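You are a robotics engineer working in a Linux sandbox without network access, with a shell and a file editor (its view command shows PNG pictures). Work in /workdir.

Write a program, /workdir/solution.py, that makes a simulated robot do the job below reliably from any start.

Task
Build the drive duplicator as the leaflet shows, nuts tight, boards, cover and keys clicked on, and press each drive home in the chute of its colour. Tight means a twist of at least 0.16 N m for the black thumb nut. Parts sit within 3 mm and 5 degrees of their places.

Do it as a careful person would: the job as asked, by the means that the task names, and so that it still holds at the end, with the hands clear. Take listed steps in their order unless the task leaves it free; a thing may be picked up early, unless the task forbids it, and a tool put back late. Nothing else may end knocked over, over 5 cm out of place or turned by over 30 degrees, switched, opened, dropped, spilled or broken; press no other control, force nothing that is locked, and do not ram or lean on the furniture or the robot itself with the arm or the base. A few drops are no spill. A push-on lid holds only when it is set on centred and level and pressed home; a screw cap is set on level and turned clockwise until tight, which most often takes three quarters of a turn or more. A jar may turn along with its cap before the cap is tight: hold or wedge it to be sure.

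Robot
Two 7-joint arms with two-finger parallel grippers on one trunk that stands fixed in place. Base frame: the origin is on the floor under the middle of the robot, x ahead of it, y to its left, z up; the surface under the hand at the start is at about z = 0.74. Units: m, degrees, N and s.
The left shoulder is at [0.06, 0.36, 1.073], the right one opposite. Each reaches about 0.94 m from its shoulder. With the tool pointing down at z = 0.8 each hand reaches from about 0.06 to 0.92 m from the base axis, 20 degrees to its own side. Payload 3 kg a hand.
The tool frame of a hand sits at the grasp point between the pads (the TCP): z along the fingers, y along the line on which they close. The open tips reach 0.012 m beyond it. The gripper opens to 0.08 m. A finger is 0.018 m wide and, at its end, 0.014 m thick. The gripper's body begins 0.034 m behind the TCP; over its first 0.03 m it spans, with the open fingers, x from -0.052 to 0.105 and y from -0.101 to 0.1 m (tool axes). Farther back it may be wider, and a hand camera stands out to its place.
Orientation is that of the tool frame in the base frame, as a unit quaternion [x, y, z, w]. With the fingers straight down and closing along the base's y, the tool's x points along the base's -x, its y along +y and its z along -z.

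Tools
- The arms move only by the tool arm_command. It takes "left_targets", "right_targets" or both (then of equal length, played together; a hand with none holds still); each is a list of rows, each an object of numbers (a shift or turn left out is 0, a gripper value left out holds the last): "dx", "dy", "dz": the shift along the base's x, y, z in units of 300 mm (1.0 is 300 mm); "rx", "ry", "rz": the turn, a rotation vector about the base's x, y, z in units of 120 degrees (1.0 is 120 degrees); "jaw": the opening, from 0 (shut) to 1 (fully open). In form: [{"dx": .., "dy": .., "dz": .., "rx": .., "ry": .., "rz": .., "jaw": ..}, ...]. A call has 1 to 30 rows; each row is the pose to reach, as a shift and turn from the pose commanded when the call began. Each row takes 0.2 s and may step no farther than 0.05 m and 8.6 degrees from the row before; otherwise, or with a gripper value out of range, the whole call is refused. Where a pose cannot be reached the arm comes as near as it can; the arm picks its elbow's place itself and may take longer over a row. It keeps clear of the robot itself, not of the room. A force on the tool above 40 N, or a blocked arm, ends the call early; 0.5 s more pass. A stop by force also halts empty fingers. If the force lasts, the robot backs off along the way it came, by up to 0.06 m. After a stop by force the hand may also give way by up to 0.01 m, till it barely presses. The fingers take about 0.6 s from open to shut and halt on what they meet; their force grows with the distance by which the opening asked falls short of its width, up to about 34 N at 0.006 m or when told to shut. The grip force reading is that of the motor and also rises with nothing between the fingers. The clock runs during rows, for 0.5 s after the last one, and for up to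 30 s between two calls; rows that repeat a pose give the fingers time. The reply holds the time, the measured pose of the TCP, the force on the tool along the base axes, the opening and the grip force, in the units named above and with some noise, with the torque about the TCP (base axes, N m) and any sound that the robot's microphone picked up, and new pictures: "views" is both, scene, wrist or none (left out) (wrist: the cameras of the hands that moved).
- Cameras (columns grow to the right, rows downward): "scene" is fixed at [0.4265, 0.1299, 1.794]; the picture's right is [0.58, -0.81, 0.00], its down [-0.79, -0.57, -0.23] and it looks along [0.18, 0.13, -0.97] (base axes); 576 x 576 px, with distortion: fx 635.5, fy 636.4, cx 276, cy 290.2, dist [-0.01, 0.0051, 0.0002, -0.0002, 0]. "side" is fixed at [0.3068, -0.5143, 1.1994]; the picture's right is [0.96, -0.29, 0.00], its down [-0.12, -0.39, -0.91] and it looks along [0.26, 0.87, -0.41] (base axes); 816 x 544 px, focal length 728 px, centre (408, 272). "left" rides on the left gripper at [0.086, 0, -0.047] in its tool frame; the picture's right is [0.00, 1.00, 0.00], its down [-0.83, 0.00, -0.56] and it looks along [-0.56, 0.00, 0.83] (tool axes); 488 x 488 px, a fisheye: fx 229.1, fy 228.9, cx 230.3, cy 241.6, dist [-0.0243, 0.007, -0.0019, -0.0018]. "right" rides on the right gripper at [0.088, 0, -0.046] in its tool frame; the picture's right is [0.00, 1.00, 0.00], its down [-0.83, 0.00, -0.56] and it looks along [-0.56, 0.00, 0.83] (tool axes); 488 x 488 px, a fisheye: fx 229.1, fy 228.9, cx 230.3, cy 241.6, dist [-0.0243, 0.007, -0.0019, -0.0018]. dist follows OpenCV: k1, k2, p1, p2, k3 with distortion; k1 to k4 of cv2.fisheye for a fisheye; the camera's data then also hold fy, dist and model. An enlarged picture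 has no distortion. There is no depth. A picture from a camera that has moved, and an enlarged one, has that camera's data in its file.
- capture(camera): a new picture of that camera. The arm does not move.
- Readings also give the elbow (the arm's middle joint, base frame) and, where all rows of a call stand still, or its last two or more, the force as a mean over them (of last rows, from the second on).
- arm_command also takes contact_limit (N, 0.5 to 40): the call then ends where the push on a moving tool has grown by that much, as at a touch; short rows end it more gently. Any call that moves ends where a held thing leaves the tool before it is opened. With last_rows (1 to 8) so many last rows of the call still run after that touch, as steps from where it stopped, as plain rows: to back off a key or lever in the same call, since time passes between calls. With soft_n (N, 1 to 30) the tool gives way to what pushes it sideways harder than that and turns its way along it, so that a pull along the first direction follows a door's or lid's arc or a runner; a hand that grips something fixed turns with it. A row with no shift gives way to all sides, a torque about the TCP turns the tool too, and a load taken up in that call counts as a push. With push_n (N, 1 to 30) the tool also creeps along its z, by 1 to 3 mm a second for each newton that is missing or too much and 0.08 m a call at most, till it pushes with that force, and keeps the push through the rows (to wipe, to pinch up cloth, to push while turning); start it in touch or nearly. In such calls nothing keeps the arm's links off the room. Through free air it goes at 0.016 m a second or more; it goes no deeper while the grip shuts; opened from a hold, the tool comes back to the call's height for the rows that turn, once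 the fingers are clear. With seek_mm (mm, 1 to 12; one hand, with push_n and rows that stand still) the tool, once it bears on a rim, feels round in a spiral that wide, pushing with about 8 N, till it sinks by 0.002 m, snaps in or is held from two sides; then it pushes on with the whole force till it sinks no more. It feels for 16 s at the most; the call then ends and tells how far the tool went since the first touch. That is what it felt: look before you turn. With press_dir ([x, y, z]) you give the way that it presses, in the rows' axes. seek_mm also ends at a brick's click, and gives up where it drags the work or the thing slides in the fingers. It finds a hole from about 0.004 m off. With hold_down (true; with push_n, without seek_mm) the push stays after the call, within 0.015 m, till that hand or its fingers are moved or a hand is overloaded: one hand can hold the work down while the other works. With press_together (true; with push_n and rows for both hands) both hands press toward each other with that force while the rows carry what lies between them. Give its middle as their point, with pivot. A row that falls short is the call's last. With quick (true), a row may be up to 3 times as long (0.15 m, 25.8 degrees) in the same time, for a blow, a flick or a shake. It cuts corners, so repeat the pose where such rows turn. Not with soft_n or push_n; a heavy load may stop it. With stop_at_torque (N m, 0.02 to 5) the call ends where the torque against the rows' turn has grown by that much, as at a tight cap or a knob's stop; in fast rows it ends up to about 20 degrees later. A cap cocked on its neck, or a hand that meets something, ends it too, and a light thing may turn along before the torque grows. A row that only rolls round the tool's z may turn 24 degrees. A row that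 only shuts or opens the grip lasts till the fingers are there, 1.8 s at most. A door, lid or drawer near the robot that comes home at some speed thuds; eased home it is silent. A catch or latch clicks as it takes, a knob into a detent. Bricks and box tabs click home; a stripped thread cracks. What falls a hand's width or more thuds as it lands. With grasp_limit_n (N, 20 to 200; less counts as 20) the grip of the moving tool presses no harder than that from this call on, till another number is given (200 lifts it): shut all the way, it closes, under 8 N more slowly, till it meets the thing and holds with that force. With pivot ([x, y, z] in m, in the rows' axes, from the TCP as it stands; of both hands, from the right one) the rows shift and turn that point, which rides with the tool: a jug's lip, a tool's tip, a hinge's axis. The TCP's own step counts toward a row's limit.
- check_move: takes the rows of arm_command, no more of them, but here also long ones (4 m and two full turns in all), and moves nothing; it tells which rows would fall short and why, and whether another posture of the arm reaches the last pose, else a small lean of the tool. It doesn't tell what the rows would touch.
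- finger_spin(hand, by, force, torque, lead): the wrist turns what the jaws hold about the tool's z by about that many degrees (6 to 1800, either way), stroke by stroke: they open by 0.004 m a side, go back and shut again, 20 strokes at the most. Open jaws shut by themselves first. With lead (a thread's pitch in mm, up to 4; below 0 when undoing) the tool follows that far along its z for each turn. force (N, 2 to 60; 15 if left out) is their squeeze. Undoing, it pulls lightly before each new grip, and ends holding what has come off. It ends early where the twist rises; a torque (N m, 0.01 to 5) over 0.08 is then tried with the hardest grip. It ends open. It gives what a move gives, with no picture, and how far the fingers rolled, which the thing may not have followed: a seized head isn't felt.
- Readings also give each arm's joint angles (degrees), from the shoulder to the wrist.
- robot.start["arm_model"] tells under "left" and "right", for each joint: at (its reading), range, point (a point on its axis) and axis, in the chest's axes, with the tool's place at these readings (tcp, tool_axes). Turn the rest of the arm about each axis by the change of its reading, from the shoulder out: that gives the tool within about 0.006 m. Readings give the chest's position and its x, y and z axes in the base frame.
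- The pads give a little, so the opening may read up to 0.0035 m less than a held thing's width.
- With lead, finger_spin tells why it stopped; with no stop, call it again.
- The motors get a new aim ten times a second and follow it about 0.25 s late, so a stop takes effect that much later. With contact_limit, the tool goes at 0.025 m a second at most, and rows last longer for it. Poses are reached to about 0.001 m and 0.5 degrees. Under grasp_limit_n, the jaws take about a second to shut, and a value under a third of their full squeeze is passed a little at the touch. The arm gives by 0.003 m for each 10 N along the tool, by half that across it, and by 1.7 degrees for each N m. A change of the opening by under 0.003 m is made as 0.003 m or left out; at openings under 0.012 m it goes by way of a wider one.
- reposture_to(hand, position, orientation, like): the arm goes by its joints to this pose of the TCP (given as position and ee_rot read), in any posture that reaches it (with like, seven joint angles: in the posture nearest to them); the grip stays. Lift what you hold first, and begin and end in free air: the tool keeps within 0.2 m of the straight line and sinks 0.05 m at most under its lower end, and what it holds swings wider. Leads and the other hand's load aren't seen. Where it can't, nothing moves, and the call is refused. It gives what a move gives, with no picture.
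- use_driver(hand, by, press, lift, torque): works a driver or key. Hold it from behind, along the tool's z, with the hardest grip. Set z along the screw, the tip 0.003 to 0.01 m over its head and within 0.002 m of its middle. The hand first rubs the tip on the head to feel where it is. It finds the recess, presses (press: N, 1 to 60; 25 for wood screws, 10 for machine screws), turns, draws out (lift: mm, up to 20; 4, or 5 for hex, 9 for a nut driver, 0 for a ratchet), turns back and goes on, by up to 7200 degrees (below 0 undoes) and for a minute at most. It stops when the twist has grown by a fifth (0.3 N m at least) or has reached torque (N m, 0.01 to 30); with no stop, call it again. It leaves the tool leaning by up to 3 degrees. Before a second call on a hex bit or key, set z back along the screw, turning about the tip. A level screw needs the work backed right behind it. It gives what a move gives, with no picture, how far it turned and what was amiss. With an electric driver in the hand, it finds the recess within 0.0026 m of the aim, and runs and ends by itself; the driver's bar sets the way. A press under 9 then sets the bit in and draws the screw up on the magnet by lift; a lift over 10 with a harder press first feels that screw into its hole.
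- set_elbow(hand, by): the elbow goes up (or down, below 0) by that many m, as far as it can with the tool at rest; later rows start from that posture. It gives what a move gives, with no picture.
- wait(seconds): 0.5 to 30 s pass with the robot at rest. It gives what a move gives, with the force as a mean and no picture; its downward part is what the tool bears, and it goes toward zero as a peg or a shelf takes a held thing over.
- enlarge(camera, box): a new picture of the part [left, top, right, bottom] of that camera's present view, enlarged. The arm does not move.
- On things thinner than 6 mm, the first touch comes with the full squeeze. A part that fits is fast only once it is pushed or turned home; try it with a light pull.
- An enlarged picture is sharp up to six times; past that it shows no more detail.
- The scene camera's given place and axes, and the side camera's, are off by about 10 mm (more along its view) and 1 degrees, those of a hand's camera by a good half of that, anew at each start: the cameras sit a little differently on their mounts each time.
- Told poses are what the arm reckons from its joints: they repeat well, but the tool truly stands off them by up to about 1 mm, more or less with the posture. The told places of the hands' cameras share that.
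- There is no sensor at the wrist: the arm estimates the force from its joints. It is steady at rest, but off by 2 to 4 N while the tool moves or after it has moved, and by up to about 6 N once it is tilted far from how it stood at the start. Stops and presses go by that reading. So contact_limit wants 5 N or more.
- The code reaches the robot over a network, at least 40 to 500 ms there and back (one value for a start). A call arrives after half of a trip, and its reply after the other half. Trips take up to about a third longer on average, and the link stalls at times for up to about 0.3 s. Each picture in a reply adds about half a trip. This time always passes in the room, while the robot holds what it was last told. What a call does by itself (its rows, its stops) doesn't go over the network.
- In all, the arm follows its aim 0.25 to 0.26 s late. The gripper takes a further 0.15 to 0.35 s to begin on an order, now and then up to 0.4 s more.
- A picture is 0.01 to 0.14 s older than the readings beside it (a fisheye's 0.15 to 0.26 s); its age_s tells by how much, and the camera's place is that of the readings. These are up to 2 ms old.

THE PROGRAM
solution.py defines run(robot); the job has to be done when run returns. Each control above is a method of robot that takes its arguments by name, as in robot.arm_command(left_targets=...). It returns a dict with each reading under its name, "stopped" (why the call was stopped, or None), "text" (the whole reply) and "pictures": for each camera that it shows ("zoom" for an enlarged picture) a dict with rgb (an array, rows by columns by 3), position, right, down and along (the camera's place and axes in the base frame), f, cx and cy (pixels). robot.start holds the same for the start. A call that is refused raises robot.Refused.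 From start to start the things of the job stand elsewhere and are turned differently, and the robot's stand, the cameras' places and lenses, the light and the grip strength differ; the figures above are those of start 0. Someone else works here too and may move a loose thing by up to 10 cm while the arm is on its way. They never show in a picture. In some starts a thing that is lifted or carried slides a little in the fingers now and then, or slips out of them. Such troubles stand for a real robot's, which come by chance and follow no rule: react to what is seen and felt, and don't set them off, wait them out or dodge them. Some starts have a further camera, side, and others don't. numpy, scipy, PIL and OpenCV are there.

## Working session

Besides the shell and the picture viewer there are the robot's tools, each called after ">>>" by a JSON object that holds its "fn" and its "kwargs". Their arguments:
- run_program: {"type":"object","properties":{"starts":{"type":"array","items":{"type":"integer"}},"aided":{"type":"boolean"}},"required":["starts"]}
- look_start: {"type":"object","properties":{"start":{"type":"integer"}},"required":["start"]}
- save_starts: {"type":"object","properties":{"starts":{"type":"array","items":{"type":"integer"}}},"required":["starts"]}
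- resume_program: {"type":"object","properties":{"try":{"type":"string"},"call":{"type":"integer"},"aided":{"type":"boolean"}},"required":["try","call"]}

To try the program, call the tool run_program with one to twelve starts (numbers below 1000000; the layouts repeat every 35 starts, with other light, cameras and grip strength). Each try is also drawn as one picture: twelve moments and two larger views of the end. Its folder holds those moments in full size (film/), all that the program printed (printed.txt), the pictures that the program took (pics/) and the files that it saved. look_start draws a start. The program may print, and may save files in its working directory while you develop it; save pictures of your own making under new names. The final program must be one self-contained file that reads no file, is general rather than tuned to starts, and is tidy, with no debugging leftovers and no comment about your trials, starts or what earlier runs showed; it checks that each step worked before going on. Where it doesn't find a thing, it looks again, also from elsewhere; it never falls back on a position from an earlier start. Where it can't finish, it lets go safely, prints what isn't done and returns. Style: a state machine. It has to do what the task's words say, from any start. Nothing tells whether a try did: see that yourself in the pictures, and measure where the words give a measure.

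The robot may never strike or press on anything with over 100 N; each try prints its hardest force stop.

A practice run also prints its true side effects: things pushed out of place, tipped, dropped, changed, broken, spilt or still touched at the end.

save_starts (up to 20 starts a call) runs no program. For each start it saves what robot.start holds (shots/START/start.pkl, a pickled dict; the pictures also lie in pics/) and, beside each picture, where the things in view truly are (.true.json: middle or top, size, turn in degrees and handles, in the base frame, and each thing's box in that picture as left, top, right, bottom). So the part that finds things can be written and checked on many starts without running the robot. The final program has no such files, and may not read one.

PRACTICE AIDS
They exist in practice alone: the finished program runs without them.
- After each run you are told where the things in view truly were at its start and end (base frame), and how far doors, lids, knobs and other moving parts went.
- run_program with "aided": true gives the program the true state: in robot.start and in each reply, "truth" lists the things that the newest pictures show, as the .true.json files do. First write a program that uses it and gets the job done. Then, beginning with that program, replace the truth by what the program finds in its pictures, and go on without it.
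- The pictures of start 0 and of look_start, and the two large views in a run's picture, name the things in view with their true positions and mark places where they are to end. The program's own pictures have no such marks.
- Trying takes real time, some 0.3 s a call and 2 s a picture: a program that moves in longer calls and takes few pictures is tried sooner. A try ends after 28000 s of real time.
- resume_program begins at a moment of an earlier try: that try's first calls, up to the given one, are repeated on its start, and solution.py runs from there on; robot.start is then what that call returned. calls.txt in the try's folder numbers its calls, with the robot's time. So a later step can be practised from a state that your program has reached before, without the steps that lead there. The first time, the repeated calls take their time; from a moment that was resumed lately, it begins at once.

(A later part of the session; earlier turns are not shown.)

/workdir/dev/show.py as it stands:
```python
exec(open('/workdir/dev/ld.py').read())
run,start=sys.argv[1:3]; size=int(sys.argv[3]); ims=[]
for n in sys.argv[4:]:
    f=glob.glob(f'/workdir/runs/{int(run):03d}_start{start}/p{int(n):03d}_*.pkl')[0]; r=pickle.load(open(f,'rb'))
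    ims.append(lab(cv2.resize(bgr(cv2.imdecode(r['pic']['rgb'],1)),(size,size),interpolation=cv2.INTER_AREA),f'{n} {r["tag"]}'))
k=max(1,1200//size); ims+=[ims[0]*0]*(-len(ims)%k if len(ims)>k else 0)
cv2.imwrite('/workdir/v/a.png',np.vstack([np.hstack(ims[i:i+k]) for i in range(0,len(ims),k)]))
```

```bash
cd /workdir; for s in 23 6 13 4; do echo "--- $s"; grep -E '^!!|^==' runs/037_start$s/log.txt | cut -c1-190; cat runs/037_start$s/printed.txt; done
```

```text
--- 23
!! wall 0.548 clutter 5175
== clamp bar -> left clamp bar left cost 0.40 w 64.00 at [ 0.  0. 19.] z [ 0.  0. -1.] askew 0 call 5 pic 0 t 6
!! dropping clamp bar on switch board [502. 385. 813.]
!! TROUBLE in align : the clamp bar has slipped out of the fingers
!! leads [[523.0, 432.0]] for ['clamp bar']
!! examine clamp bar [523. 432.] 21 -> True clamp bar z2.2 t14 y137 P true [(13, -43.0, 10)] 20s
!! after recover: [('clamp bar', [870, 322, 747], 99.0, 0), ('clamp bar', [513, 423, 750], -43.0, 13)] missing []
== clamp bar -> left clamp bar left cost 1.72 w 20.00 at [ 0.  2. 20.] z [-0.   -0.21 -0.98] askew 0 call 66 pic 24 t 98
!! TROUBLE in carry : the left arm stopped on its way: stopped (left hand): the held thing left the tool; the commanded pose is now the measured one
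!! TROUBLE in carry : the left arm stopped on its way: stopped (left hand): the held thing left the tool; the commanded pose is now the measured one
!! leads [[522.0, 424.0]] for ['clamp bar']
!! examine clamp bar [522. 424.] 45 -> True clamp bar/L0 z10.8 t1 y-53 P true [(90, -137.0, 17)] 24s
!! after recover: [('clamp bar', [870, 322, 747], 99.0, 0), ('clamp bar', [519, 416, 757], -137.0, 90)] missing []
== clamp bar -> spot left cost 20.44 w 20.00 at [ 0.  5. 21.] z [-0.   -0.41 -0.91] askew 20 call 123 pic 48 t 178
== clamp bar -> right clamp bar right cost 0.41 w 64.00 at [ 0.  0. 19.] z [ 0.  0. -1.] askew 0 call 144 pic 51 t 210
!! dropping clamp bar on connector board [ 540. -118.  813.]
!! TROUBLE in align : the clamp bar has slipped out of the fingers
!! leads [[546.0, -110.0]] for ['clamp bar']
!! examine cover [864. 431.] 132 -> True cover z-0.1 t0 y-92  true [(0, -92.0, 8)] 23s
!! examine clamp bar [ 536. -120.] 135 -> True clamp bar z7.7 t0 y68 P true [(0, -112.0, 15)] 17s
!! after recover: [('clamp bar', [541, -118, 755], -112.0, 0), ('clamp bar', [519, 416, 757], -137.0, 90)] missing []
== clamp bar -> right clamp bar left cost 0.39 w 64.00 at [ 0.  0. 19.] z [ 0.  0. -1.] askew 0 call 307 pic 138 t 493
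== clamp bar/L0 -> spot left cost 3.84 w 64.00 at [ 4.  0. 16.] z [-0.59  0.   -0.81] askew 0 call 339 pic 150 t 531
!! TROUBLE in set_down : the clamp bar had fallen over
!! leads [[452.0, 119.0]] for ['clamp bar']
!! examine clamp bar [451. 118.] 172 -> True clamp bar z0.1 t0 y31  true [(0, -149.0, 7)] 24s
!! after recover: [('clamp bar', [703, 42, 757], -87.0, 0), ('clamp bar', [452, 116, 747], -149.0, 0)] missing []
== clamp bar -> left clamp bar left cost 0.87 w 64.00 at [ 2.  0. 20.] z [-0.21  0.   -0.98] askew 0 call 402 pic 175 t 618
== thumb nut -> left thumb nut left cost 1.06 w 23.50 at [ 0.  0. 14.] z [ 0.  0. -1.] askew 0 call 426 pic 182 t 645
!! dropping thumb nut on switch board [510. 388. 809.]
!! TROUBLE in align : the thumb nut has slipped out of the fingers
!! leads [[524.0, 422.0]] for ['thumb nut']
!! examine thumb nut [522. 418.] 203 -> True thumb nut z0.9 t0 y1  true [] 15s
!! after recover: [] missing []
== thumb nut -> left thumb nut left cost 3.32 w 23.50 at [ 0.  0. 14.] z [ 0.  0. -1.] askew 0 call 486 pic 206 t 713
== switch board -> switch board left cost 3.96 w 52.60 at [26.  2. 28.] z [-0.   -0.21 -0.98] askew 0 call 661 pic 212 t 989
== red key -> red key left cost 0.38 w 15.00 at [ 0.  0. 14.] z [ 0.  0. -1.] askew 0 call 689 pic 220 t 1020
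!! dropping red key on connector board [538.  76. 809.]
!! TROUBLE in align : the red key has slipped out of the fingers
!! leads [[488.0, 63.0]] for ['red key']
!! examine red key [488.  63.] 241 -> True red key/L0 z0.4 t1 y55  true [] 18s
!! after recover: [] missing []
== white key -> white key left cost 0.56 w 15.00 at [ 0.  0. 14.] z [ 0.  0. -1.] askew 0 call 750 pic 244 t 1083
!! dropping white key on connector board [ 542. -115.  809.]
!! TROUBLE in align : the white key has slipped out of the fingers
!! leads [] for ['white key']
!! examine white key/L0 [291.  92.] 265 -> False white key/L0 z0.0 t0 y91  true [] 20s
!! examine white key [ 542. -117.] 268 -> True white key z8.8 t0 y0 P true [] 22s
!! after recover: [] missing []
== white key -> white key right cost 0.55 w 15.00 at [ 0.  0. 14.] z [ 0.  0. -1.] askew 0 call 832 pic 271 t 1179
== red key/L0 -> spot right cost 4.79 w 15.00 at [ 4. -0. 16.] z [-0.41  0.   -0.91] askew 0 call 866 pic 280 t 1220
!! TROUBLE in set_down : the red key had fallen over
!! leads [[473.0, 130.0]] for ['red key']
!! examine red key [472. 128.] 302 -> True red key z0.5 t0 y-3  true [] 16s
!! after recover: [] missing []
== red key -> red key right cost 0.39 w 15.00 at [ 0.  0. 14.] z [ 0.  0. -1.] askew 0 call 930 pic 305 t 1292
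--- 6
!! wall 0.546 clutter 7624
== clamp bar -> right clamp bar left cost 0.38 w 64.00 at [ 0.  0. 19.] z [ 0.  0. -1.] askew 0 call 6 pic 0 t 7
!! dropping clamp bar on cover [567. 327. 813.]
!! TROUBLE in align : the clamp bar has slipped out of the fingers
!! leads [[541.0, 297.0]] for ['clamp bar']
!! examine clamp bar [541. 297.] 21 -> True clamp bar/L0 z11.3 t21 y-107 P true [(97, 3.0, 21)] 28s
!! after recover: [('clamp bar', [814, 363, 747], -174.0, 0), ('clamp bar', [536, 297, 761], 3.0, 97)] missing []
== clamp bar -> left clamp bar left cost 0.41 w 64.00 at [ 0.  0. 19.] z [ 0.  0. -1.] askew 0 call 71 pic 24 t 109
!! dropping clamp bar on connector board [448.  95. 813.]
!! TROUBLE in align : the clamp bar has slipped out of the fingers
!! leads [[472.0, 111.0]] for ['clamp bar']
!! examine clamp bar [472. 111.] 45 -> True clamp bar z5.4 t22 y143 P true [(23, 141.0, 12)] 26s
!! after recover: [('clamp bar', [463, 107, 752], 141.0, 23), ('clamp bar', [536, 297, 761], 3.0, 97)] missing []
== clamp bar -> right clamp bar right cost 0.44 w 64.00 at [ 0.  0. 19.] z [ 0.  0. -1.] askew 0 call 135 pic 48 t 204
== clamp bar/L0 -> spot right cost 12.60 w 15.00 at [-3. -2. 15.] z [ 0.    0.21 -0.98] askew 0 call 166 pic 55 t 273
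!! TROUBLE in set_down : the clamp bar had fallen over
!! leads [[459.0, 182.0]] for ['clamp bar']
!! examine clamp bar/L0 [452. 181.] 77 -> True clamp bar/L0 z0.6 t1 y-136  true [(90, 45.0, 10)] 24s
!! after recover: [('clamp bar', [609, 28, 757], 84.0, 0), ('clamp bar', [454, 182, 750], 45.0, 90)] missing []
== clamp bar/L0 -> spot right cost 1.29 w 64.00 at [ 3. -0. 17.] z [-0.36  0.   -0.93] askew 0 call 227 pic 80 t 370
!! TROUBLE in set_down : the clamp bar had fallen over
!! leads [[377.0, 21.0]] for ['clamp bar']
!! examine clamp bar [375.  17.] 102 -> True clamp bar z-0.0 t0 y90  true [(0, -90.0, 7)] 27s
!! after recover: [('clamp bar', [609, 28, 757], 84.0, 0), ('clamp bar', [373, 17, 747], -90.0, 0)] missing []
== clamp bar -> left clamp bar left cost 0.76 w 64.00 at [ 2.  0. 20.] z [-0.21  0.   -0.98] askew 0 call 301 pic 105 t 476
== thumb nut -> left thumb nut left cost 0.69 w 23.50 at [ 0.  0. 14.] z [ 0.  0. -1.] askew 0 call 325 pic 111 t 504
!! dropping thumb nut on cover [567. 328. 810.]
!! TROUBLE in align : the thumb nut has slipped out of the fingers
!! leads [[450.0, 184.0], [570.0, 331.0]] for ['thumb nut']
!! examine connector board [450. 184.] 132 -> True connector board z0.3 t0 y-46  true [(0, -46.0, 7)] 20s
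!! examine thumb nut/L0 [942. 234.] 135 -> True thumb nut/L0 z-0.1 t0 y-85  true [] 0s
!! after recover: [('black thumb nut', [568, 328, 762], -125.0, 0), ('black thumb nut', [664, -144, 746], 114.0, 0)] missing []
== thumb nut -> spot right cost 10.73 w 23.50 at [-2.  0. 15.] z [ 0.14  0.   -0.99] askew 0 call 386 pic 135 t 586
== thumb nut -> left thumb nut left cost 3.35 w 23.50 at [ 0.  0. 14.] z [ 0.  0. -1.] askew 0 call 409 pic 137 t 615
== switch board -> switch board right cost 1.83 w 32.00 at [-2.  0. 15.] z [ 0.21 -0.   -0.98] askew 0 call 585 pic 143 t 899
== white key -> white key right cost 0.38 w 15.00 at [ 0.  0. 14.] z [ 0.  0. -1.] askew 0 call 620 pic 153 t 940
!! dropping white key on connector board [443. 182. 809.]
!! TROUBLE in align : the white key has slipped out of the fingers
!! leads [[423.0, 152.0]] for ['white key']
!! examine white key/L1 [420. 156.] 174 -> True white key/L1 z1.0 t1 y-6  true [(180, -81.0, 6)] 18s
!! after recover: [('white key cap', [421, 155, 746], -81.0, 180)] missing []
== red key -> red key right cost 0.39 w 15.00 at [ 0.  0. 14.] z [ 0.  0. -1.] askew 0 call 685 pic 177 t 1011
!! dropping red key on connector board [ 571. -116.  809.]
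!! TROUBLE in align : the red key has slipped out of the fingers
!! leads [[569.0, 331.0], [576.0, -117.0]] for ['red key']
!! examine red key [ 576. -121.] 198 -> True red key z9.3 t0 y1 P true [(0, -48.0, 14)] 24s
!! after recover: [('white key cap', [421, 155, 746], -81.0, 180), ('red key cap', [570, -117, 754], -48.0, 0)] missing []
== red key -> red key left cost 0.59 w 15.00 at [ 0.  0. 14.] z [ 0.  0. -1.] askew 0 call 756 pic 201 t 1095
== white key/L1 -> spot left cost 5.61 w 15.00 at [ 4. -0. 16.] z [-0.36  0.   -0.93] askew 0 call 801 pic 220 t 1157
!! TROUBLE in set_down : the white key had fallen over
!! leads [[570.0, 330.0]] for ['white key']
!! examine white key/L0 [456.  76.] 242 -> True white key/L0 z0.2 t1 y89  true [(90, -2.0, 7)] 24s
!! after recover: [('white key cap', [454, 75, 747], -2.0, 90)] missing []
== white key/L0 -> spot left cost 4.70 w 15.00 at [ 3. -0. 17.] z [-0.31  0.   -0.95] askew 0 call 868 pic 245 t 1249
!! TROUBLE in set_down : the white key had fallen over
!! leads [[569.0, 332.0]] for ['white key']
!! TROUBLE in recover : reposture_to was refused: it found no way there; nothing moved
!! after recover: [('white key cap', [456, 75, 746], 22.0, 0)] missing ['white key']
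!! leads [[570.0, 330.0]] for ['white key']
!! examine white key [457.  76.] 337 -> True white key z0.9 t0 y0  true [(0, 22.0, 6)] 32s
!! after recover: [('white key cap', [456, 75, 746], 22.0, 0)] missing []
== white key -> white key left cost 0.44 w 15.00 at [ 0.  0. 14.] z [ 0.  0. -1.] askew 0 call 1032 pic 340 t 1464
--- 13
!! wall 0.596 clutter 6821
== clamp bar -> left clamp bar left cost 0.38 w 64.00 at [ 0.  0. 19.] z [ 0.  0. -1.] askew 0 call 5 pic 0 t 6
!! dropping clamp bar on connector board [445.   8. 813.]
!! TROUBLE in align : the clamp bar has slipped out of the fingers
!! leads [[482.0, -14.0]] for ['clamp bar']
!! examine clamp bar [482. -14.] 21 -> True clamp bar/L1 z9.3 t14 y147 P true [(166, 147.0, 15)] 25s
!! after recover: [('clamp bar', [477, -15, 755], 147.0, 166), ('clamp bar', [654, 549, 747], 49.0, 0)] missing []
== clamp bar -> spot left cost 30.38 w 20.00 at [-0. -5. 21.] z [ 0.    0.41 -0.91] askew 50 call 71 pic 24 t 131
== clamp bar -> right clamp bar right cost 0.39 w 64.00 at [ 0.  0. 19.] z [ 0.  0. -1.] askew 0 call 92 pic 27 t 164
!! dropping clamp bar on connector board [446.   1. 813.]
!! TROUBLE in align : the clamp bar has slipped out of the fingers
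!! leads [[509.0, -26.0], [434.0, -12.0]] for ['clamp bar']
!! examine clamp bar [434. -12.] 48 -> True clamp bar z8.2 t0 y114 P true [(0, 115.0, 15)] 22s
!! face teal drive lead 0.57 pics 0 err [0]
!! after recover: [('clamp bar', [488, -25, 747], 125.0, 180), ('clamp bar', [451, -2, 755], 115.0, 0)] missing []
== clamp bar -> spot right cost 21.48 w 20.00 at [ 0.  2. 20.] z [-0.   -0.21 -0.98] askew 20 call 157 pic 51 t 256
== clamp bar -> right clamp bar left cost 0.41 w 64.00 at [ 0.  0. 19.] z [ 0.  0. -1.] askew 0 call 175 pic 54 t 283
== clamp bar/L1 -> spot left cost 8.15 w 64.00 at [ 5. -0. 16.] z [-0.45  0.   -0.89] askew 0 call 203 pic 61 t 317
!! TROUBLE in sight : the clamp bar is not where it was
!! examine clamp bar/L1 [477. -14.] 62 -> True clamp bar/L1 z1.3 t0 y-55  true [(180, 125.0, 7)] 21s
!! after recover: [('clamp bar', [488, -26, 747], 125.0, 180), ('clamp bar', [663, 63, 757], -87.0, 0)] missing []
== clamp bar/L1 -> spot left cost 7.67 w 64.00 at [ 5. -0. 16.] z [-0.45  0.   -0.89] askew 0 call 250 pic 85 t 372
!! TROUBLE in set_down : the clamp bar had fallen over
!! leads [[498.0, 97.0]] for ['clamp bar']
!! examine clamp bar [498.  97.] 107 -> True clamp bar/L0 z0.7 t0 y89  true [(90, 89.0, 10)] 28s
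!! after recover: [('clamp bar', [495, 96, 750], 89.0, 90), ('clamp bar', [663, 63, 757], -87.0, 0)] missing []
== clamp bar/L0 -> spot left cost 1.65 w 64.00 at [ 2. -0. 17.] z [-0.31  0.   -0.95] askew 0 call 322 pic 110 t 488
!! TROUBLE in set_down : the clamp bar had fallen over
!! leads [[498.0, 100.0]] for ['clamp bar']
!! examine clamp bar [496. 101.] 192 -> True clamp bar z0.9 t0 y90  true [(0, -90.0, 7)] 31s
!! after recover: [('clamp bar', [495, 102, 747], -90.0, 0), ('clamp bar', [663, 63, 757], -87.0, 0)] missing []
== clamp bar -> left clamp bar left cost 0.78 w 64.00 at [ 2.  0. 20.] z [-0.21  0.   -0.98] askew 0 call 466 pic 195 t 755
== thumb nut -> left thumb nut left cost 0.96 w 23.50 at [ 0.  0. 14.] z [ 0.  0. -1.] askew 0 call 490 pic 202 t 788
!! dropping thumb nut on connector board [437.   8. 810.]
!! TROUBLE in align : the thumb nut has slipped out of the fingers
!! leads [[438.0, -39.0]] for ['thumb nut']
!! examine thumb nut [437. -41.] 223 -> True thumb nut z1.7 t0 y2  true [(180, 165.0, 6)] 19s
!! after recover: [('black thumb nut', [438, -40, 746], 165.0, 180), ('black thumb nut', [515, 183, 746], 148.0, 0)] missing []
== thumb nut -> left thumb nut left cost 3.31 w 23.50 at [ 0.  0. 14.] z [ 0.  0. -1.] askew 0 call 551 pic 226 t 857
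== switch board -> switch board left cost 1.40 w 32.00 at [ 0.  0. 14.] z [ 0.  0. -1.] askew 0 call 792 pic 235 t 1218
== red key -> red key right cost 0.39 w 15.00 at [ 0.  0. 14.] z [ 0.  0. -1.] askew 0 call 824 pic 245 t 1281
!! dropping red key on connector board [450.  -2. 809.]
!! TROUBLE in align : the red key has slipped out of the fingers
!! leads [] for ['red key']
!! examine red key/L0 [ 645. -241.] 266 -> False red key/L0 z0.0 t0 y32  true [] 19s
!! examine red key [443.  -4.] 269 -> True red key z9.2 t0 y-6 P true [(0, 161.0, 14)] 20s
!! after recover: [('black thumb nut', [652, 239, 771], -116.0, 180), ('red key cap', [447, -2, 754], 161.0, 0)] missing []
== white key -> white key right cost 0.40 w 15.00 at [ 0.  0. 14.] z [ 0.  0. -1.] askew 0 call 906 pic 272 t 1382
!! dropping white key on connector board [437.   5. 809.]
!! TROUBLE in align : the white key has slipped out of the fingers
!! leads [[427.0, -57.0]] for ['white key']
!! examine white key [427. -57.] 293 -> True white key/L0 z0.6 t1 y-173  true [(90, -83.0, 7)] 20s
!! after recover: [('black thumb nut', [652, 239, 771], -116.0, 180), ('white key cap', [425, -59, 747], -83.0, 90)] missing []
== red key -> red key left cost 0.76 w 15.00 at [ 0.  0. 14.] z [ 0.  0. -1.] askew 0 call 970 pic 296 t 1461
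== white key/L0 -> spot left cost 4.79 w 15.00 at [ 3. -0. 18.] z [-0.26  0.   -0.97] askew 0 call 1006 pic 310 t 1504
!! TROUBLE in set_down : the white key had fallen over
!! leads [[494.0, 117.0]] for ['white key']
!! examine white key [492. 116.] 332 -> True white key z1.1 t0 y4  true [(0, 109.0, 6)] 20s
!! after recover: [('black thumb nut', [652, 239, 771], -116.0, 180), ('white key cap', [494, 116, 746], 109.0, 0)] missing []
== white key -> white key left cost 0.42 w 15.00 at [ 0.  0. 14.] z [ 0.  0. -1.] askew 0 call 1068 pic 335 t 1577
Not right: the left thumb nut did not come tight
--- 4
!! wall 0.548 clutter 5433
== clamp bar -> right clamp bar left cost 0.38 w 64.00 at [ 0.  0. 19.] z [ 0.  0. -1.] askew 0 call 6 pic 0 t 8
!! dropping clamp bar on connector board [ 461. -191.  813.]
!! TROUBLE in align : the clamp bar has slipped out of the fingers
!! leads [[491.0, -109.0]] for ['clamp bar']
!! examine clamp bar [ 491. -109.] 21 -> True clamp bar/L0 z0.4 t0 y64  true [(90, -116.0, 10)] 26s
!! after recover: [('clamp bar', [482, -109, 750], -116.0, 90), ('clamp bar', [810, 300, 747], 66.0, 0)] missing []
== clamp bar -> left clamp bar left cost 0.43 w 64.00 at [ 0.  0. 19.] z [ 0.  0. -1.] askew 0 call 72 pic 24 t 118
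!! dropping clamp bar on connector board [ 454. -196.  813.]
!! TROUBLE in align : the clamp bar has slipped out of the fingers
!! leads [[471.0, -209.0], [441.0, -193.0]] for ['clamp bar']
!! examine clamp bar [ 471. -209.] 45 -> True clamp bar z9.3 t4 y61 P true [(4, 60.0, 16)] 24s
!! after recover: [('clamp bar', [482, -109, 750], -116.0, 90), ('clamp bar', [443, -193, 756], 60.0, 4)] missing []
== clamp bar -> left clamp bar left cost 0.55 w 64.00 at [ 0.  0. 19.] z [ 0.  0. -1.] askew 0 call 138 pic 48 t 211
== clamp bar/L0 -> spot left cost 1.49 w 64.00 at [ 2. -0. 17.] z [-0.31  0.   -0.95] askew 0 call 163 pic 55 t 248
!! TROUBLE in set_down : the clamp bar had fallen over
!! leads [[439.0, 153.0]] for ['clamp bar']
!! examine clamp bar [439. 153.] 77 -> True clamp bar z0.7 t0 y90  true [(0, 90.0, 7)] 21s
!! after recover: [('clamp bar', [436, 162, 747], 90.0, 0), ('clamp bar', [534, 158, 757], -19.0, 0)] missing []
== clamp bar -> right clamp bar left cost 0.68 w 64.00 at [ 0.  0. 19.] z [ 0.  0. -1.] askew 0 call 225 pic 80 t 325
== thumb nut -> left thumb nut right cost 0.30 w 23.50 at [ 0.  0. 14.] z [ 0.  0. -1.] askew 0 call 249 pic 87 t 359
!! dropping thumb nut on connector board [ 464. -194.  809.]
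!! TROUBLE in align : the thumb nut has slipped out of the fingers
!! leads [[475.0, -140.0]] for ['thumb nut']
!! examine thumb nut [ 475. -140.] 108 -> True thumb nut z1.3 t0 y2  true [] 22s
!! after recover: [] missing []
== thumb nut -> left thumb nut right cost 3.32 w 23.50 at [ 0.  0. 14.] z [ 0.  0. -1.] askew 0 call 318 pic 111 t 442
== switch board -> switch board left cost 1.63 w 32.00 at [ 0.  0. 14.] z [ 0.  0. -1.] askew 0 call 493 pic 120 t 746
== red key -> red key left cost 0.40 w 15.00 at [ 0.  0. 14.] z [ 0.  0. -1.] askew 0 call 542 pic 138 t 804
!! dropping red key on cover [638. 407. 810.]
!! TROUBLE in align : the red key has slipped out of the fingers
!! leads [[641.0, 412.0]] for ['red key']
!! examine red key [641. 412.] 159 -> True red key z17.9 t0 y-2 P true [] 19s
!! after recover: [] missing []
== white key -> white key left cost 0.78 w 15.00 at [-2.  0. 15.] z [ 0.21  0.   -0.98] askew 0 call 607 pic 162 t 872
!! dropping white key on cover [641. 417. 811.]
!! TROUBLE in align : the white key has slipped out of the fingers
!! leads [] for ['white key']
!! TROUBLE in recover : reposture_to was refused: it found no way there; nothing moved
!! after recover: [] missing ['white key']
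!! leads [] for ['white key']
!! TROUBLE in recover : reposture_to was refused: it found no way there; nothing moved
!! after recover: [] missing ['white key']
!! leads [] for ['white key']
!! TROUBLE in recover : reposture_to was refused: it found no way there; nothing moved
!! after recover: [] missing ['white key']
!! leads [] for ['white key']
!! TROUBLE in recover : reposture_to was refused: it found no way there; nothing moved
!! after recover: [] missing ['white key']
!! leads [] for ['white key']
!! examine white key/L0 [ 584. -232.] 389 -> False white key/L0 z0.1 t0 y101  true [] 23s
!! examine white key/L0 [663. 438.] 392 -> True white key/L0 z-0.1 t1 y-97  true [] 14s
!! after recover: [] missing []
== red key -> red key left cost 0.98 w 15.00 at [ 0.  0. 14.] z [ 0.  0. -1.] askew 0 call 1006 pic 395 t 1360
== cover -> spot left cost 0.69 w 39.00 at [ 0.  0. 16.] z [ 0.  0. -1.] askew 0 call 1033 pic 403 t 1420
== white key/L0 -> spot left cost 4.80 w 15.00 at [ 3. -0. 18.] z [-0.26  0.   -0.97] askew 0 call 1053 pic 406 t 1460
!! TROUBLE in set_down : the white key had fallen over
!! leads [[440.0, 75.0]] for ['white key']
!! TROUBLE in recover : reposture_to was refused: it found no way there; nothing moved
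!! after recover: [] missing ['white key']
!! leads [[439.0, 75.0]] for ['white key']
!! examine white key [439.  75.] 438 -> True white key/L1 z0.8 t0 y-3  true [] 18s
!! after recover: [] missing []
== white key/L1 -> spot left cost 5.46 w 15.00 at [ 4. -0. 16.] z [-0.36  0.   -0.93] askew 0 call 1140 pic 441 t 1567
!! TROUBLE in set_down : the white key had fallen over
!! leads [[420.0, 92.0]] for ['white key']
!! examine white key/L0 [415.  94.] 523 -> True white key/L0 z-0.0 t0 y92  true [] 32s
!! after recover: [] missing []
== white key/L0 -> spot left cost 4.94 w 15.00 at [ 3. -0. 17.] z [-0.36  0.   -0.93] askew 0 call 1289 pic 526 t 1780
!! TROUBLE in set_down : the white key had fallen over
!! leads [[438.0, 70.0]] for ['white key']
!! TROUBLE in recover : reposture_to was refused: it found no way there; nothing moved
!! after recover: [] missing ['white key']
!! leads [[438.0, 70.0]] for ['white key']
!! examine white key [434.  75.] 558 -> True white key z1.2 t0 y4  true [] 18s
!! after recover: [] missing []
== white key -> white key right cost 0.38 w 15.00 at [ 0.  0. 14.] z [ 0.  0. -1.] askew 0 call 1374 pic 561 t 1872
```

```bash
cd /workdir; L=$(grep -n "call 551 pic" runs/037_start13/log.txt | cut -d: -f1); tail -n +$L runs/037_start13/log.txt | head -90 | cut -c1-230; python3 dev/show.py 37 13 500 223 224 226 228
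```

```text
== thumb nut -> left thumb nut left cost 3.31 w 23.50 at [ 0.  0. 14.] z [ 0.  0. -1.] askew 0 call 551 pic 226 t 857
   #552 826.5 l repo  [438.4 -40.8 810.9] F [-1.5  1.4  1.3] w79.8 g0 
   #553 828.1 l arm_  [438.4 -40.9 810.9] F [-1.4  1.4  1.4] w33.3 g0 
  sight 0.71 0.76 true-est [ 0.1  0.8 -1.2] y0.0 foot0.0
  level true-est [ 0.2  0.9 -0.9] y0.0 foot0.0 inB [ 178.7 -201.6    0. ] y-108.0
   #555 829.5 l arm_  [438.3 -39.3 810.6] F [-1.8  1.   0.6] w33.3 g0 
   #556 833.0 l arm_ {'contact_limit': 7.0} [438.2 -39.7 755. ] F [-1.   1.2  1.6] w33.3 g0 
   #557 834.5 l arm_  [438.3 -39.7 754.8] F [-1.   1.1  1.5] w22.7 g38 
   #558 835.6 l arm_  [437.8 -39.3 810.3] F [-1.5  0.7 -0.1] w22.7 g38 
   #559 837.8 l repo  [544.4  98.8 810.9] F [-0.9  1.7  0.8] w22.7 g38 
   #560 839.1 l repo  [651.3 238.1 811.7] F [-0.6  0.4  0.8] w22.7 g38 
  align 0.82 0.73 [-0.25  0.16 -0.25  0.14  0.72 -0.  ] true-est [ 0.1  1.1 -1.3] y0.0 foot57.0 base true-est [-0.2  0.6 -0.9] y-0.3 foot0.0
   #565 843.1 l arm_  [652.3 239.7 812. ] F [-2.7  1.4  0.9] w22.7 g38 
   #566 844.5 l arm_ {'contact_limit': 7.0} [652.9 239.7 799.2] F [-1.2  1.1  1.6] w22.7 g38 
  align 0.82 0.70 [-0.29  0.15 -0.25  0.11  1.02  0.01] true-est [ 0.1  0.9 -1.6] y0.0 foot44.0 base true-est [-0.3  0.9 -0.7] y-0.3 foot0.0
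   #571 847.7 l arm_  [652.4 239.8 799.3] F [-1.1  0.5  1.5] w22.7 g38 
   #572 848.6 l arm_ {'contact_limit': 7.0} [652.4 239.6 798. ] F [-1.3  0.8  1.7] w22.7 g38 
   #573 849.5 l arm_  [652.5 239.6 798.2] F [-1.2  0.8  1.7] w22.7 g38 
   #574 851.0 l arm_ {'contact_limit': 7.0} [652.3 239.5 784.9] F [-1.4  0.9  1.3] w22.7 g38 
  touch -1.80 true-est [-0.5 -0.3 -1.2] y0.0 foot30.0 inB [-88.7  26.7  30. ] y-66.0
  spin early stops [16, 27, 28]
  spin 30 False [76.0, -136.0]
  spin 31 False [75.0, 156.0]
  spin 32 False [75.0, 95.0]
  spin 33 False [74.0, 42.0]
  spin 34 False [74.0, -27.0]
  spin 35 True [74.0, -44.0]
  spin 36 False [73.0, -98.0]
  spin 37 False [73.0, -168.0]
  spin 38 False [73.0, 131.0]
  spin 39 False [73.0, 76.0]
  spin 40 False [72.0, 5.0]
  spin 41 False [72.0, -56.0]
  spin 42 False [72.0, -110.0]
  spin 43 False [71.0, -178.0]
  spin 44 False [71.0, 120.0]
  spin 45 True [71.0, 79.0]
  spin 46 False [70.0, 14.0]
  spin 47 False [70.0, -47.0]
  spin 48 False [70.0, -101.0]
  spin 49 False [70.0, -170.0]
  spin 50 False [70.0, 130.0]
  spin 51 False [70.0, 75.0]
  spin 52 False [70.0, 7.0]
  spin 53 False [70.0, -54.0]
  spin 54 False [70.0, -108.0]
  spin 55 False [70.0, -176.0]
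  spin 56 False [70.0, 123.0]
  spin 57 False [70.0, 69.0]
  spin 58 False [70.0, 1.0]
  spin 59 False [70.0, -60.0]
  spin 60 False [70.0, -116.0]
  inspect 0.69 [-0.52  0.74 -0.28  2.16  1.37  0.01] true-est [ 0.3  1.2 -1.2] y0.0 foot25.0 inB [-88.2  28.2  25. ] y-30.0
== switch board -> switch board left cost 1.40 w 32.00 at [ 0.  0. 14.] z [ 0.  0. -1.] askew 0 call 792 pic 235 t 1218
   #793 1223.7 l repo  [494.4 405.6 808.5] F [-1.8  0.5  0.5] w29.0 g0 
   #794 1225.0 l arm_  [495.2 405.  808.3] F [-1.7  1.4  0.9] w42.0 g0 
  sight 0.75 0.60 true-est [1.1 1.8 0.3] y0.2 foot0.0
  level true-est [ 0.8  0.9 -0.9] y0.2 foot0.0 inB [-265.7 -114.7    0. ] y-28.0
   #796 1226.3 l arm_  [497.2 406.3 808.3] F [-2.7  0.5  0.6] w42.0 g0 
   #797 1229.8 l arm_ {'contact_limit': 7.0} [497.1 406.4 754.7] F [-1.7  0.2  1.2] w42.0 g0 
   #798 1231.3 l arm_  [497.  406.5 754.8] F [-1.8  0.   1.2] w31.1 g38 
   #799 1232.3 l arm_  [496.3 406.3 808.9] F [-0.7  1.1 -1.1] w31.1 g38 
   #800 1234.6 l repo  [582.7 145.1 789.3] F [-1.8  1.5  0.6] w31.1 g38 
  align 0.79 0.73 [ 0.25  0.12  0.38  0.19 -0.12  0.1 ] true-est [-0.3  0.6 -1.5] y-0.2 foot34.0 base true-est [ 0.   1.4 -0.5] y0.4 foot0.0
   #808 1239.0 l arm_  [583.5 145.4 789.2] F [-2.   0.4  0.3] w31.1 g38 
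   #809 1240.5 l arm_ {'contact_limit': 7.0} [583.6 145.5 774.2] F [-1.5  0.1  0.9] w31.1 g38 
   #810 1241.4 l arm_  [583.6 145.5 774.4] F [-1.4  0.1  0.8] w31.1 g38 
   #811 1242.8 l arm_ {'contact_limit': 7.0} [583.9 145.4 770.2] F [-2.5  0.1  1.6] w31.1 g38  STOP: stopped in row 3 (left hand): the force on the tool changed by as much as was asked; the c
  touch 4.51 true-est [-0.1 -0.6 -1.3] y0.3 foot15.0 inB [  0.8 -46.2  15. ] y0.0
   #813 1253.4 l arm_ {'push_n': 10, 'press_dir': [0, 0, -1], 'seek_mm': 4} [582.7 146.5 765.7] F [-0.3  0.5  1.8] w31.1 g38 the left tool went since the first touch: [-0.0012, 0.0012, -0.0044] STOP: stopped in row 2 (left hand): 
   #814 1254.7 l arm_ {'contact_limit': 5} [582.8 146.4 765.7] F [-1.2 -0.4  0.8] w31.1 g38  STOP: stopped in row 3 (left hand): the force on the tool changed by as much as was asked; the c
  seek 0.00 true-est [ 0.1 -0.6 -0.8] y0.5 foot11.0 inB [ -0.3 -47.1  11. ] y0.0
   #815 1256.4 l arm_  [583.1 146.4 765.5] F [-1.5 -0.6 10.6] w31.1 g38 
   #816 1258.1 l arm_  [582.8 146.8 764.7] F [-3.4  2.  19. ] w31.1 g38 heard: snap
   #817 1259.6 l arm_  [582.9 146.7 764.7] F [-2.6 -0.7  1. ] w31.1 g38 
  push -1.00 true-est [-0.  -0.9 -0.8] y0.5 foot10.0 inB [ -0.3 -47.1  10. ] y0.0
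   #818 1261.2 l arm_  [582.9 146.7 764.7] F [-1.6  0.   0.4] w36.0 g0 
   #819 1262.3 l arm_  [583.1 146.8 768.6] F [-1.8  1.2 -0.1] w36.0 g0 
   #820 1263.4 l arm_  [582.2 147.4 823.3] F [-1.6  0.4 -0.1] w36.0 g0 
  inspect 0.95 [ 0.17  0.12 -0.85  0.34 -0.02 -0.06] true-est [ 0.6  1.  -0.1] y0.5 foot10.0 inB [ -0.3 -47.1  10. ] y0.0
== red key -> red key right cost 0.39 w 15.00 at [ 0.  0. 14.] z [ 0.  0. -1.] askew 0 call 824 pic 245 t 1281
   #825 1272.8 l repo  [ 415.8  263.9 1021.7] F [-1.3  0.1 -0.5] w36.0 g0 
   #826 1274.8 l repo  [ 250.1  380.4 1220.3] F [-0.8  0.8 -0.4] w36.0 g0 
   #827 1277.2 r repo  [ 314.8 -263.7 1054.9] F [-0.1 -0.5  3.4] w80.1 g0 
   #828 1279.4 r repo  [379.3 -47.9 931.5] F [ 0.1 -1.6  2. ] w80.1 g0 
   #829 1281.7 r repo  [444.1 167.5 808.4] F [-0.1 -1.2  1.4] w80.1 g0 
   #830 1283.6 r arm_  [444.3 167.4 807.6] F [-0.3 -0.9  1.7] w24.8 g0 
  sight 1.00 0.89 true-est [-1.2 -0.3 -0.3] y0.0 foot0.0
  level true-est [-1.4 -0.3  0. ] y0.0 foot0.0 inB [ -31.8 -182.2    0. ] y-114.0
   #832 1284.8 r arm_  [448.  166.8 807.8] F [-0.4 -0.8  2.5] w24.8 g0 
```

```bash
cd /workdir; grep -n -B6 -A1 "TROUBLE in recover" runs/037_start4/log.txt | cut -c1-200 | head -70; grep -n -B8 "TROUBLE in recover" runs/037_start6/log.txt | cut -c1-200; cat src/e_arm.py; sed -n 30,130p src/f_plan.py
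```

```text
342-   #644 963.1 r repo  [ 443.4  117.3 1066.3] F [ 1.4 -1.8 -0.5] w80.0 g0 
343-   #656 978.2 r repo  [334.1 220.4 980.6] F [ 0.5 -1.2  0.9] w80.0 g0 
344-   REFUSED reposture_to reposture_to was refused: it found no way there; nothing moved
345-   #657 979.7 r repo  [286.4 278.6 940.7] F [-1.  -1.5  0.8] w80.0 g0 
346-   REFUSED reposture_to reposture_to was refused: it found no way there; nothing moved
347-   REFUSED reposture_to reposture_to was refused: it found no way there; nothing moved
348:!! TROUBLE in recover : reposture_to was refused: it found no way there; nothing moved
349-!! after recover: [] missing ['white key']
--
371-   #772 1096.9 r repo  [283.5 379.1 895. ] F [ 0.4 -0.4 -0.4] w80.0 g0 
372-   #773 1097.7 r arm_  [283.4 379.2 894.8] F [ 0.5 -0.3 -0.3] w80.0 g0 
373-   REFUSED reposture_to reposture_to was refused: it found no way there; nothing moved
374-   REFUSED reposture_to reposture_to was refused: it found no way there; nothing moved
375-   #776 1100.8 r repo  [278.8 387.  895.4] F [ 0.  -1.8  0. ] w80.0 g0 
376-   REFUSED reposture_to reposture_to was refused: it found no way there; nothing moved
377:!! TROUBLE in recover : reposture_to was refused: it found no way there; nothing moved
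378-!! after recover: [] missing ['white key']
--
394-   #819 1154.2 r repo  [291.9 362.2 895.4] F [-0.3  0.6 -0.8] w80.0 g0 
395-   #820 1155.0 r arm_  [292.1 362.1 895.1] F [-0.3  0.4 -0.9] w80.0 g0 
396-   REFUSED reposture_to reposture_to was refused: it found no way there; nothing moved
397-   #823 1158.6 r repo  [276.8 375.2 895.4] F [ 1.2 -2.9 -0.2] w80.0 g0 
398-   REFUSED reposture_to reposture_to was refused: it found no way there; nothing moved
399-   REFUSED reposture_to reposture_to was refused: it found no way there; nothing moved
400:!! TROUBLE in recover : reposture_to was refused: it found no way there; nothing moved
401-!! after recover: [] missing ['white key']
--
416-   #865 1207.1 r arm_  [283.6 406.5 895.2] F [-0.3 -1.   0.3] w80.0 g0 
417-   REFUSED reposture_to reposture_to was refused: it found no way there; nothing moved
418-   #868 1209.8 r repo  [279.5 407.9 894.8] F [ 0.  -1.4  0. ] w80.0 g0 
419-   REFUSED reposture_to reposture_to was refused: it found no way there; nothing moved
420-   #869 1210.9 r repo  [278.2 408.8 894.8] F [-1.9 -0.7  0.3] w80.0 g0 
421-   REFUSED reposture_to reposture_to was refused: it found no way there; nothing moved
422:!! TROUBLE in recover : reposture_to was refused: it found no way there; nothing moved
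423-!! after recover: [] missing ['white key']
--
531-   #1082 1500.6 r repo  [ 401.5   64.6 1066.4] F [-1.6 -2.  -0.7] w80.0 g0 
532-   REFUSED reposture_to reposture_to was refused: it found no way there; nothing moved
533-   #1094 1506.9 r repo  [ 396.1  164.6 1071.9] F [-0.5 -2.  -0.2] w80.0 g0 
534-   REFUSED reposture_to reposture_to was refused: it found no way there; nothing moved
535-   #1095 1508.8 r repo  [ 379.2  201.5 1069.6] F [-1.2 -1.6 -0.5] w80.0 g0 
536-   REFUSED reposture_to reposture_to was refused: it found no way there; nothing moved
537:!! TROUBLE in recover : reposture_to was refused: it found no way there; nothing moved
538-!! after recover: [] missing ['white key']
--
636-   #1316 1811.2 r repo  [ 447.6  163.1 1065.7] F [-0.3 -1.4  1.2] w80.0 g0 
637-   REFUSED reposture_to reposture_to was refused: it found no way there; nothing moved
638-   #1328 1816.1 r repo  [ 404.7  194.7 1066.4] F [-1.3 -2.   1.9] w80.0 g0 
639-   REFUSED reposture_to reposture_to was refused: it found no way there; nothing moved
640-   #1329 1817.1 r repo  [ 382.5  208.9 1066.3] F [-0.3 -2.   0.6] w80.0 g0 
641-   REFUSED reposture_to reposture_to was refused: it found no way there; nothing moved
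642:!! TROUBLE in recover : reposture_to was refused: it found no way there; nothing moved
643-!! after recover: [] missing ['white key']
518-   #892 1406.0 r repo  [ 318.  -271.1 1142.1] F [ 0.7 -1.7  0.2] w79.6 g0 
519-   #893 1408.1 r repo  [ 384.9  -63.1 1104.7] F [-0.4 -1.7 -0.3] w79.6 g0 
520-   #894 1410.4 r repo  [ 452.7  144.8 1066.4] F [-0.7 -1.  -0.3] w79.6 g0 
521-   REFUSED reposture_to reposture_to was refused: it found no way there; nothing moved
522-   #906 1415.6 r repo  [ 409.4  176.4 1066.5] F [ 0.3 -2.2 -0.1] w79.6 g0 
523-   REFUSED reposture_to reposture_to was refused: it found no way there; nothing moved
524-   #907 1416.7 r repo  [ 387.6  190.2 1066.4] F [ 0.6 -2.2 -0.8] w79.6 g0 
525-   REFUSED reposture_to reposture_to was refused: it found no way there; nothing moved
526:!! TROUBLE in recover : reposture_to was refused: it found no way there; nothing moved
# ---------------------------------------------------------------- the arm's joints and links

class Arm:
    """One arm's kinematics. Its methods take and give many postures (rows of seven angles in degrees) at once."""

    def __init__(self, hand, start):
        model = start["arm_model"][hand]
        chest = pose(start["chest position"], np.array(start["chest axes"]).T)
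        self.side = 1 if hand == "left" else -1
        self.zero = np.array(model["at"], float)
        self.low, self.high = np.array(model["range"], float).T
        self.axis = unit(np.array(model["axis"]) @ chest[:3, :3].T)
        self.point = apply(chest, model["point"])
        u, _, vt = np.linalg.svd(np.array(model["tool_axes"]).T)
        self.tool = chest @ pose(model["tcp"], u @ vt)
        self.shoulder = self.point[0]

    def chain(self, q):
        """The joints' places, their axes and the tool's pose."""
        turn = np.radians(np.atleast_2d(q) - self.zero)
        R, p = np.tile(np.eye(3), (len(turn), 1, 1)), np.zeros((len(turn), 3))
        places, axes = [], []
        for axis, point, angle in zip(self.axis, self.point, turn.T[:, :, None, None]):
            places.append(R @ point + p)
            axes.append(R @ axis)
            K = np.cross(np.eye(3), axis)
            R = R @ (np.eye(3) + np.sin(angle) * K + (1 - np.cos(angle)) * (K @ K))
            p = places[-1] - R @ point
        T = np.tile(np.eye(4), (len(turn), 1, 1))
        T[:, :3, :3], T[:, :3, 3] = R, p
        return np.stack(places, 1), np.stack(axes, 1), T @ self.tool

    def solve(self, poses, seed=None):
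        """Postures with the elbow up that reach these poses, and by how many degrees they stay off the joints' ends."""
        poses = np.asarray(poses).reshape(-1, 4, 4)
        if seed is None:
            out = poses[:, :3, 3] - 0.21 * poses[:, :3, 2] - self.shoulder
            bearing = np.degrees(np.arctan2(out[:, 1], out[:, 0]))
            across = poses[:, :3, 1] - poses[:, :3, 2] * (poses[:, 2, 1] / (poses[:, 2, 2] - 1))[:, None]
            yaw = np.degrees(np.arctan2(-across[:, 0], across[:, 1]))
            q = np.tile([0.0, 10, 0, 110, 0, 60, 0], (len(poses), 1))
            q[:, 0], q[:, 6] = -self.side * bearing, wrap(self.side * (yaw - bearing) + 45) - 45
        else:
            q = np.array(np.broadcast_to(seed, (len(poses), 7)), float)
        for _ in range(20):
            places, axes, T = self.chain(q)
            turn = Rotation.from_matrix(poses[:, :3, :3] @ T[:, :3, :3].transpose(0, 2, 1)).as_rotvec()
            miss = np.hstack([poses[:, :3, 3] - T[:, :3, 3], 0.3 * turn])
            if np.abs(miss).max() < 0.02 * MM:
                break
            J = np.concatenate([np.cross(axes, T[:, None, :3, 3] - places), 0.3 * axes], 2)
            inverse = J @ np.linalg.inv(J.transpose(0, 2, 1) @ J + 5e-5 * np.eye(6))
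            step = (inverse @ miss[:, :, None])[:, :, 0]
            idle = unit(np.eye(7)[2] - (inverse @ J[:, 2, :, None])[:, :, 0])
            slope = np.sum(idle * SPRINGS * (np.radians(q) + step), 1) / (np.sum(idle ** 2 * SPRINGS, 1) + 0.2)
            step -= idle * slope[:, None]
            q += np.degrees(step / np.maximum(1, 2.5 * np.abs(step).max(1, keepdims=True)))
            q[:, 3] = np.maximum(q[:, 3], STRETCHED)
        ends = np.minimum(q - self.low, self.high - q)
        ends[:, 3] = np.minimum(ends[:, 3], q[:, 3] - STRETCHED)
        return q, np.where(np.abs(miss).max(1) < 0.5 * MM, ends.min(1), -1.0)

    def spheres(self, q):
        """Centres of the spheres that hold the links from the elbow to the flange; LINK_RADII has their radii."""
        places, axes, T = self.chain(q)
        elbow, wrist, pin = places[:, 3], places[:, 5], axes[:, 3]
        along, bulge = -self.side * axes[:, 4], -self.side * axes[:, 5]
        z = T[:, :3, 2]
        flange = T[:, :3, 3] - 0.207 * z
        return np.stack([elbow + 0.05 * pin, elbow - 0.05 * pin, wrist - 0.3 * along, wrist - 0.22 * along,
                         wrist - 0.17 * along + 0.05 * bulge, wrist - 0.11 * along + 0.085 * bulge,
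                         wrist - 0.06 * along + 0.09 * bulge, wrist + 0.075 * bulge, wrist,
                         flange - 0.035 * z, flange + 0.02 * z, flange + 0.07 * z], 1), T


STRETCHED = 28.0
SPRINGS = np.array([0, 0, 1, 0, 0.15, 0, 0])
LINK_RADII = np.array([60, 60, 65, 65, 50, 40, 42, 60, 60, 52, 52, 52]) * MM


class Obstacles:
    """Points that the arm keeps away from, together with the table and the wall on the left.

    With slack, the hand's body and the links may use up the margins that their models have."""

    def __init__(self, points, table, wall, slack=0.0):
        self.points, self.table, self.wall, self.slack = points, table, wall, slack
        self.tall = points[points[:, 2] > table + 0.06]

    def near(self, T, reach):
        close = np.abs(self.points[:, :2] - T[:2, 3]).max(1) < reach
        return self.points[close & (self.points[:, 2] > T[2, 3] - reach + 0.1)]

    def hand(self, T, opening, load=None):
        """The room round the hand at the pose T, and round its load (a shape and its pose in the tool's frame)."""
        corners = apply(T, HAND_CORNERS)
        room = min(corners[:, 2].min() - self.table, self.wall - corners[:, 1].max() - SLACK + self.slack)
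        points = self.near(T, 0.17)
        if len(points):
            room = min(room, hand_room(apply(inv(T), points), opening, self.slack))
        if load:
            shape, at = load[0], T @ load[1]
            corners = apply(at, shape.corners)
            room = min(room, corners[:, 2].min() - self.table, self.wall - corners[:, 1].max())
            points = self.near(at, 0.15)
            if len(points):
                room = min(room, box_room(apply(inv(at), points), shape.low, shape.high).min())
        return room

    def links(self, centres):
        room = np.minimum(centres[:, 2] - self.table, self.wall - centres[:, 1])
        if len(self.tall):
            room = np.minimum(room, cdist(centres, self.tall).min(1) + 4 * self.slack)
        return (room - LINK_RADII).min() - 10 * MM


def pose_costs(arm, poses, rise):
    """What it costs in reach to go down by rise to each of these poses, and the postures at them."""
    q, low = arm.solve(poses)
    _, high = arm.solve([shifted(T, rise * UP) for T in poses], q)
    ends = np.minimum(low, high)
    return q, np.where(ends > 3, 4 * np.exp(-ends / 8) + (q[:, 4] / 90) ** 2, np.inf)


def room_cost(arm, q, obstacles, opening, rise):
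    """What it costs in room to go straight to the posture q from the point that lies the vector rise away."""
    centres, T = arm.spheres(q)
    room = obstacles.links(centres[0])
    for up in (0, 0.15, 0.4, 0.7, 1):
        room = min(room, obstacles.hand(shifted(T[0], up * rise), opening))
        if room < LEAST_ROOM:
            return np.inf
    return 3 * math.exp((LEAST_ROOM - room) / (2 * MM))


class Approach:
    """How one hand can come down, in each of these grips, on a part that has one of the poses in places.

    The room is worked out only as needed. Tool poses at which something went wrong before cost more."""

    def __init__(self, hand, grips, places, obstacles, rise, picking, mishaps):
        self.hand, self.grips, self.places = hand, grips, places
        self.obstacles, self.rise, self.picking, self.known = obstacles, rise, picking, {}
        poses = np.array([at @ (grip.first if picking else grip.T) for grip in grips for at in places])
        q, costs = pose_costs(hand.arm, poses, rise)
        if picking:
            costs[[apply(at, grip.tips)[:, 2].min() < min(TABLE, at[2, 3]) - 0.5 * MM
                   for grip in grips for at in places]] = np.inf
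        for T in mishaps:
            costs += 3 * (np.linalg.norm((poses - T)[:, :2] * (1, 1, 1, 25), axis=(1, 2)) < 0.5)
        self.postures, self.costs = q.reshape(len(grips), -1, 7), costs.reshape(len(grips), -1)

    def best(self, number):
        """The cost, the part's pose and the posture of the best way to come down in this grip."""
        if number not in self.known:
            grip, best = self.grips[number], (np.inf, None, None)
            opening = grip.opening if self.picking else grip.width + RELEASE
            for i in np.argsort(self.costs[number]):
                cost, q = self.costs[number, i], self.postures[number, i]
                if cost < best[0]:
                    axis = self.places[i][:3, :3] @ grip.axis if self.picking else UP
                    cost += room_cost(self.hand.arm, q, self.obstacles, opening, self.rise * axis)
                    best = min(best, (cost, self.places[i], q), key=lambda way: way[0])
            self.known[number] = best
        return self.known[number]


class Plan:
    """The cheapest grip in which a hand can both pick a thing up and put it down."""

    def __init__(self, thing, pick, put, bar=np.inf):
        self.thing, self.hand, self.rise, self.cost = thing, pick.hand, put.rise, np.inf
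        own = np.array([grip.cost for grip in pick.grips])
        bounds = own + pick.costs.min(1) + put.costs.min(1)
        for i in np.argsort(bounds):
            if bounds[i] < min(bar, self.cost) and pick.best(i)[0] < np.inf:
                cost = own[i] + pick.best(i)[0] + put.best(i)[0]
                if cost < self.cost:
                    self.cost, self.grip = cost, pick.grips[i]
```

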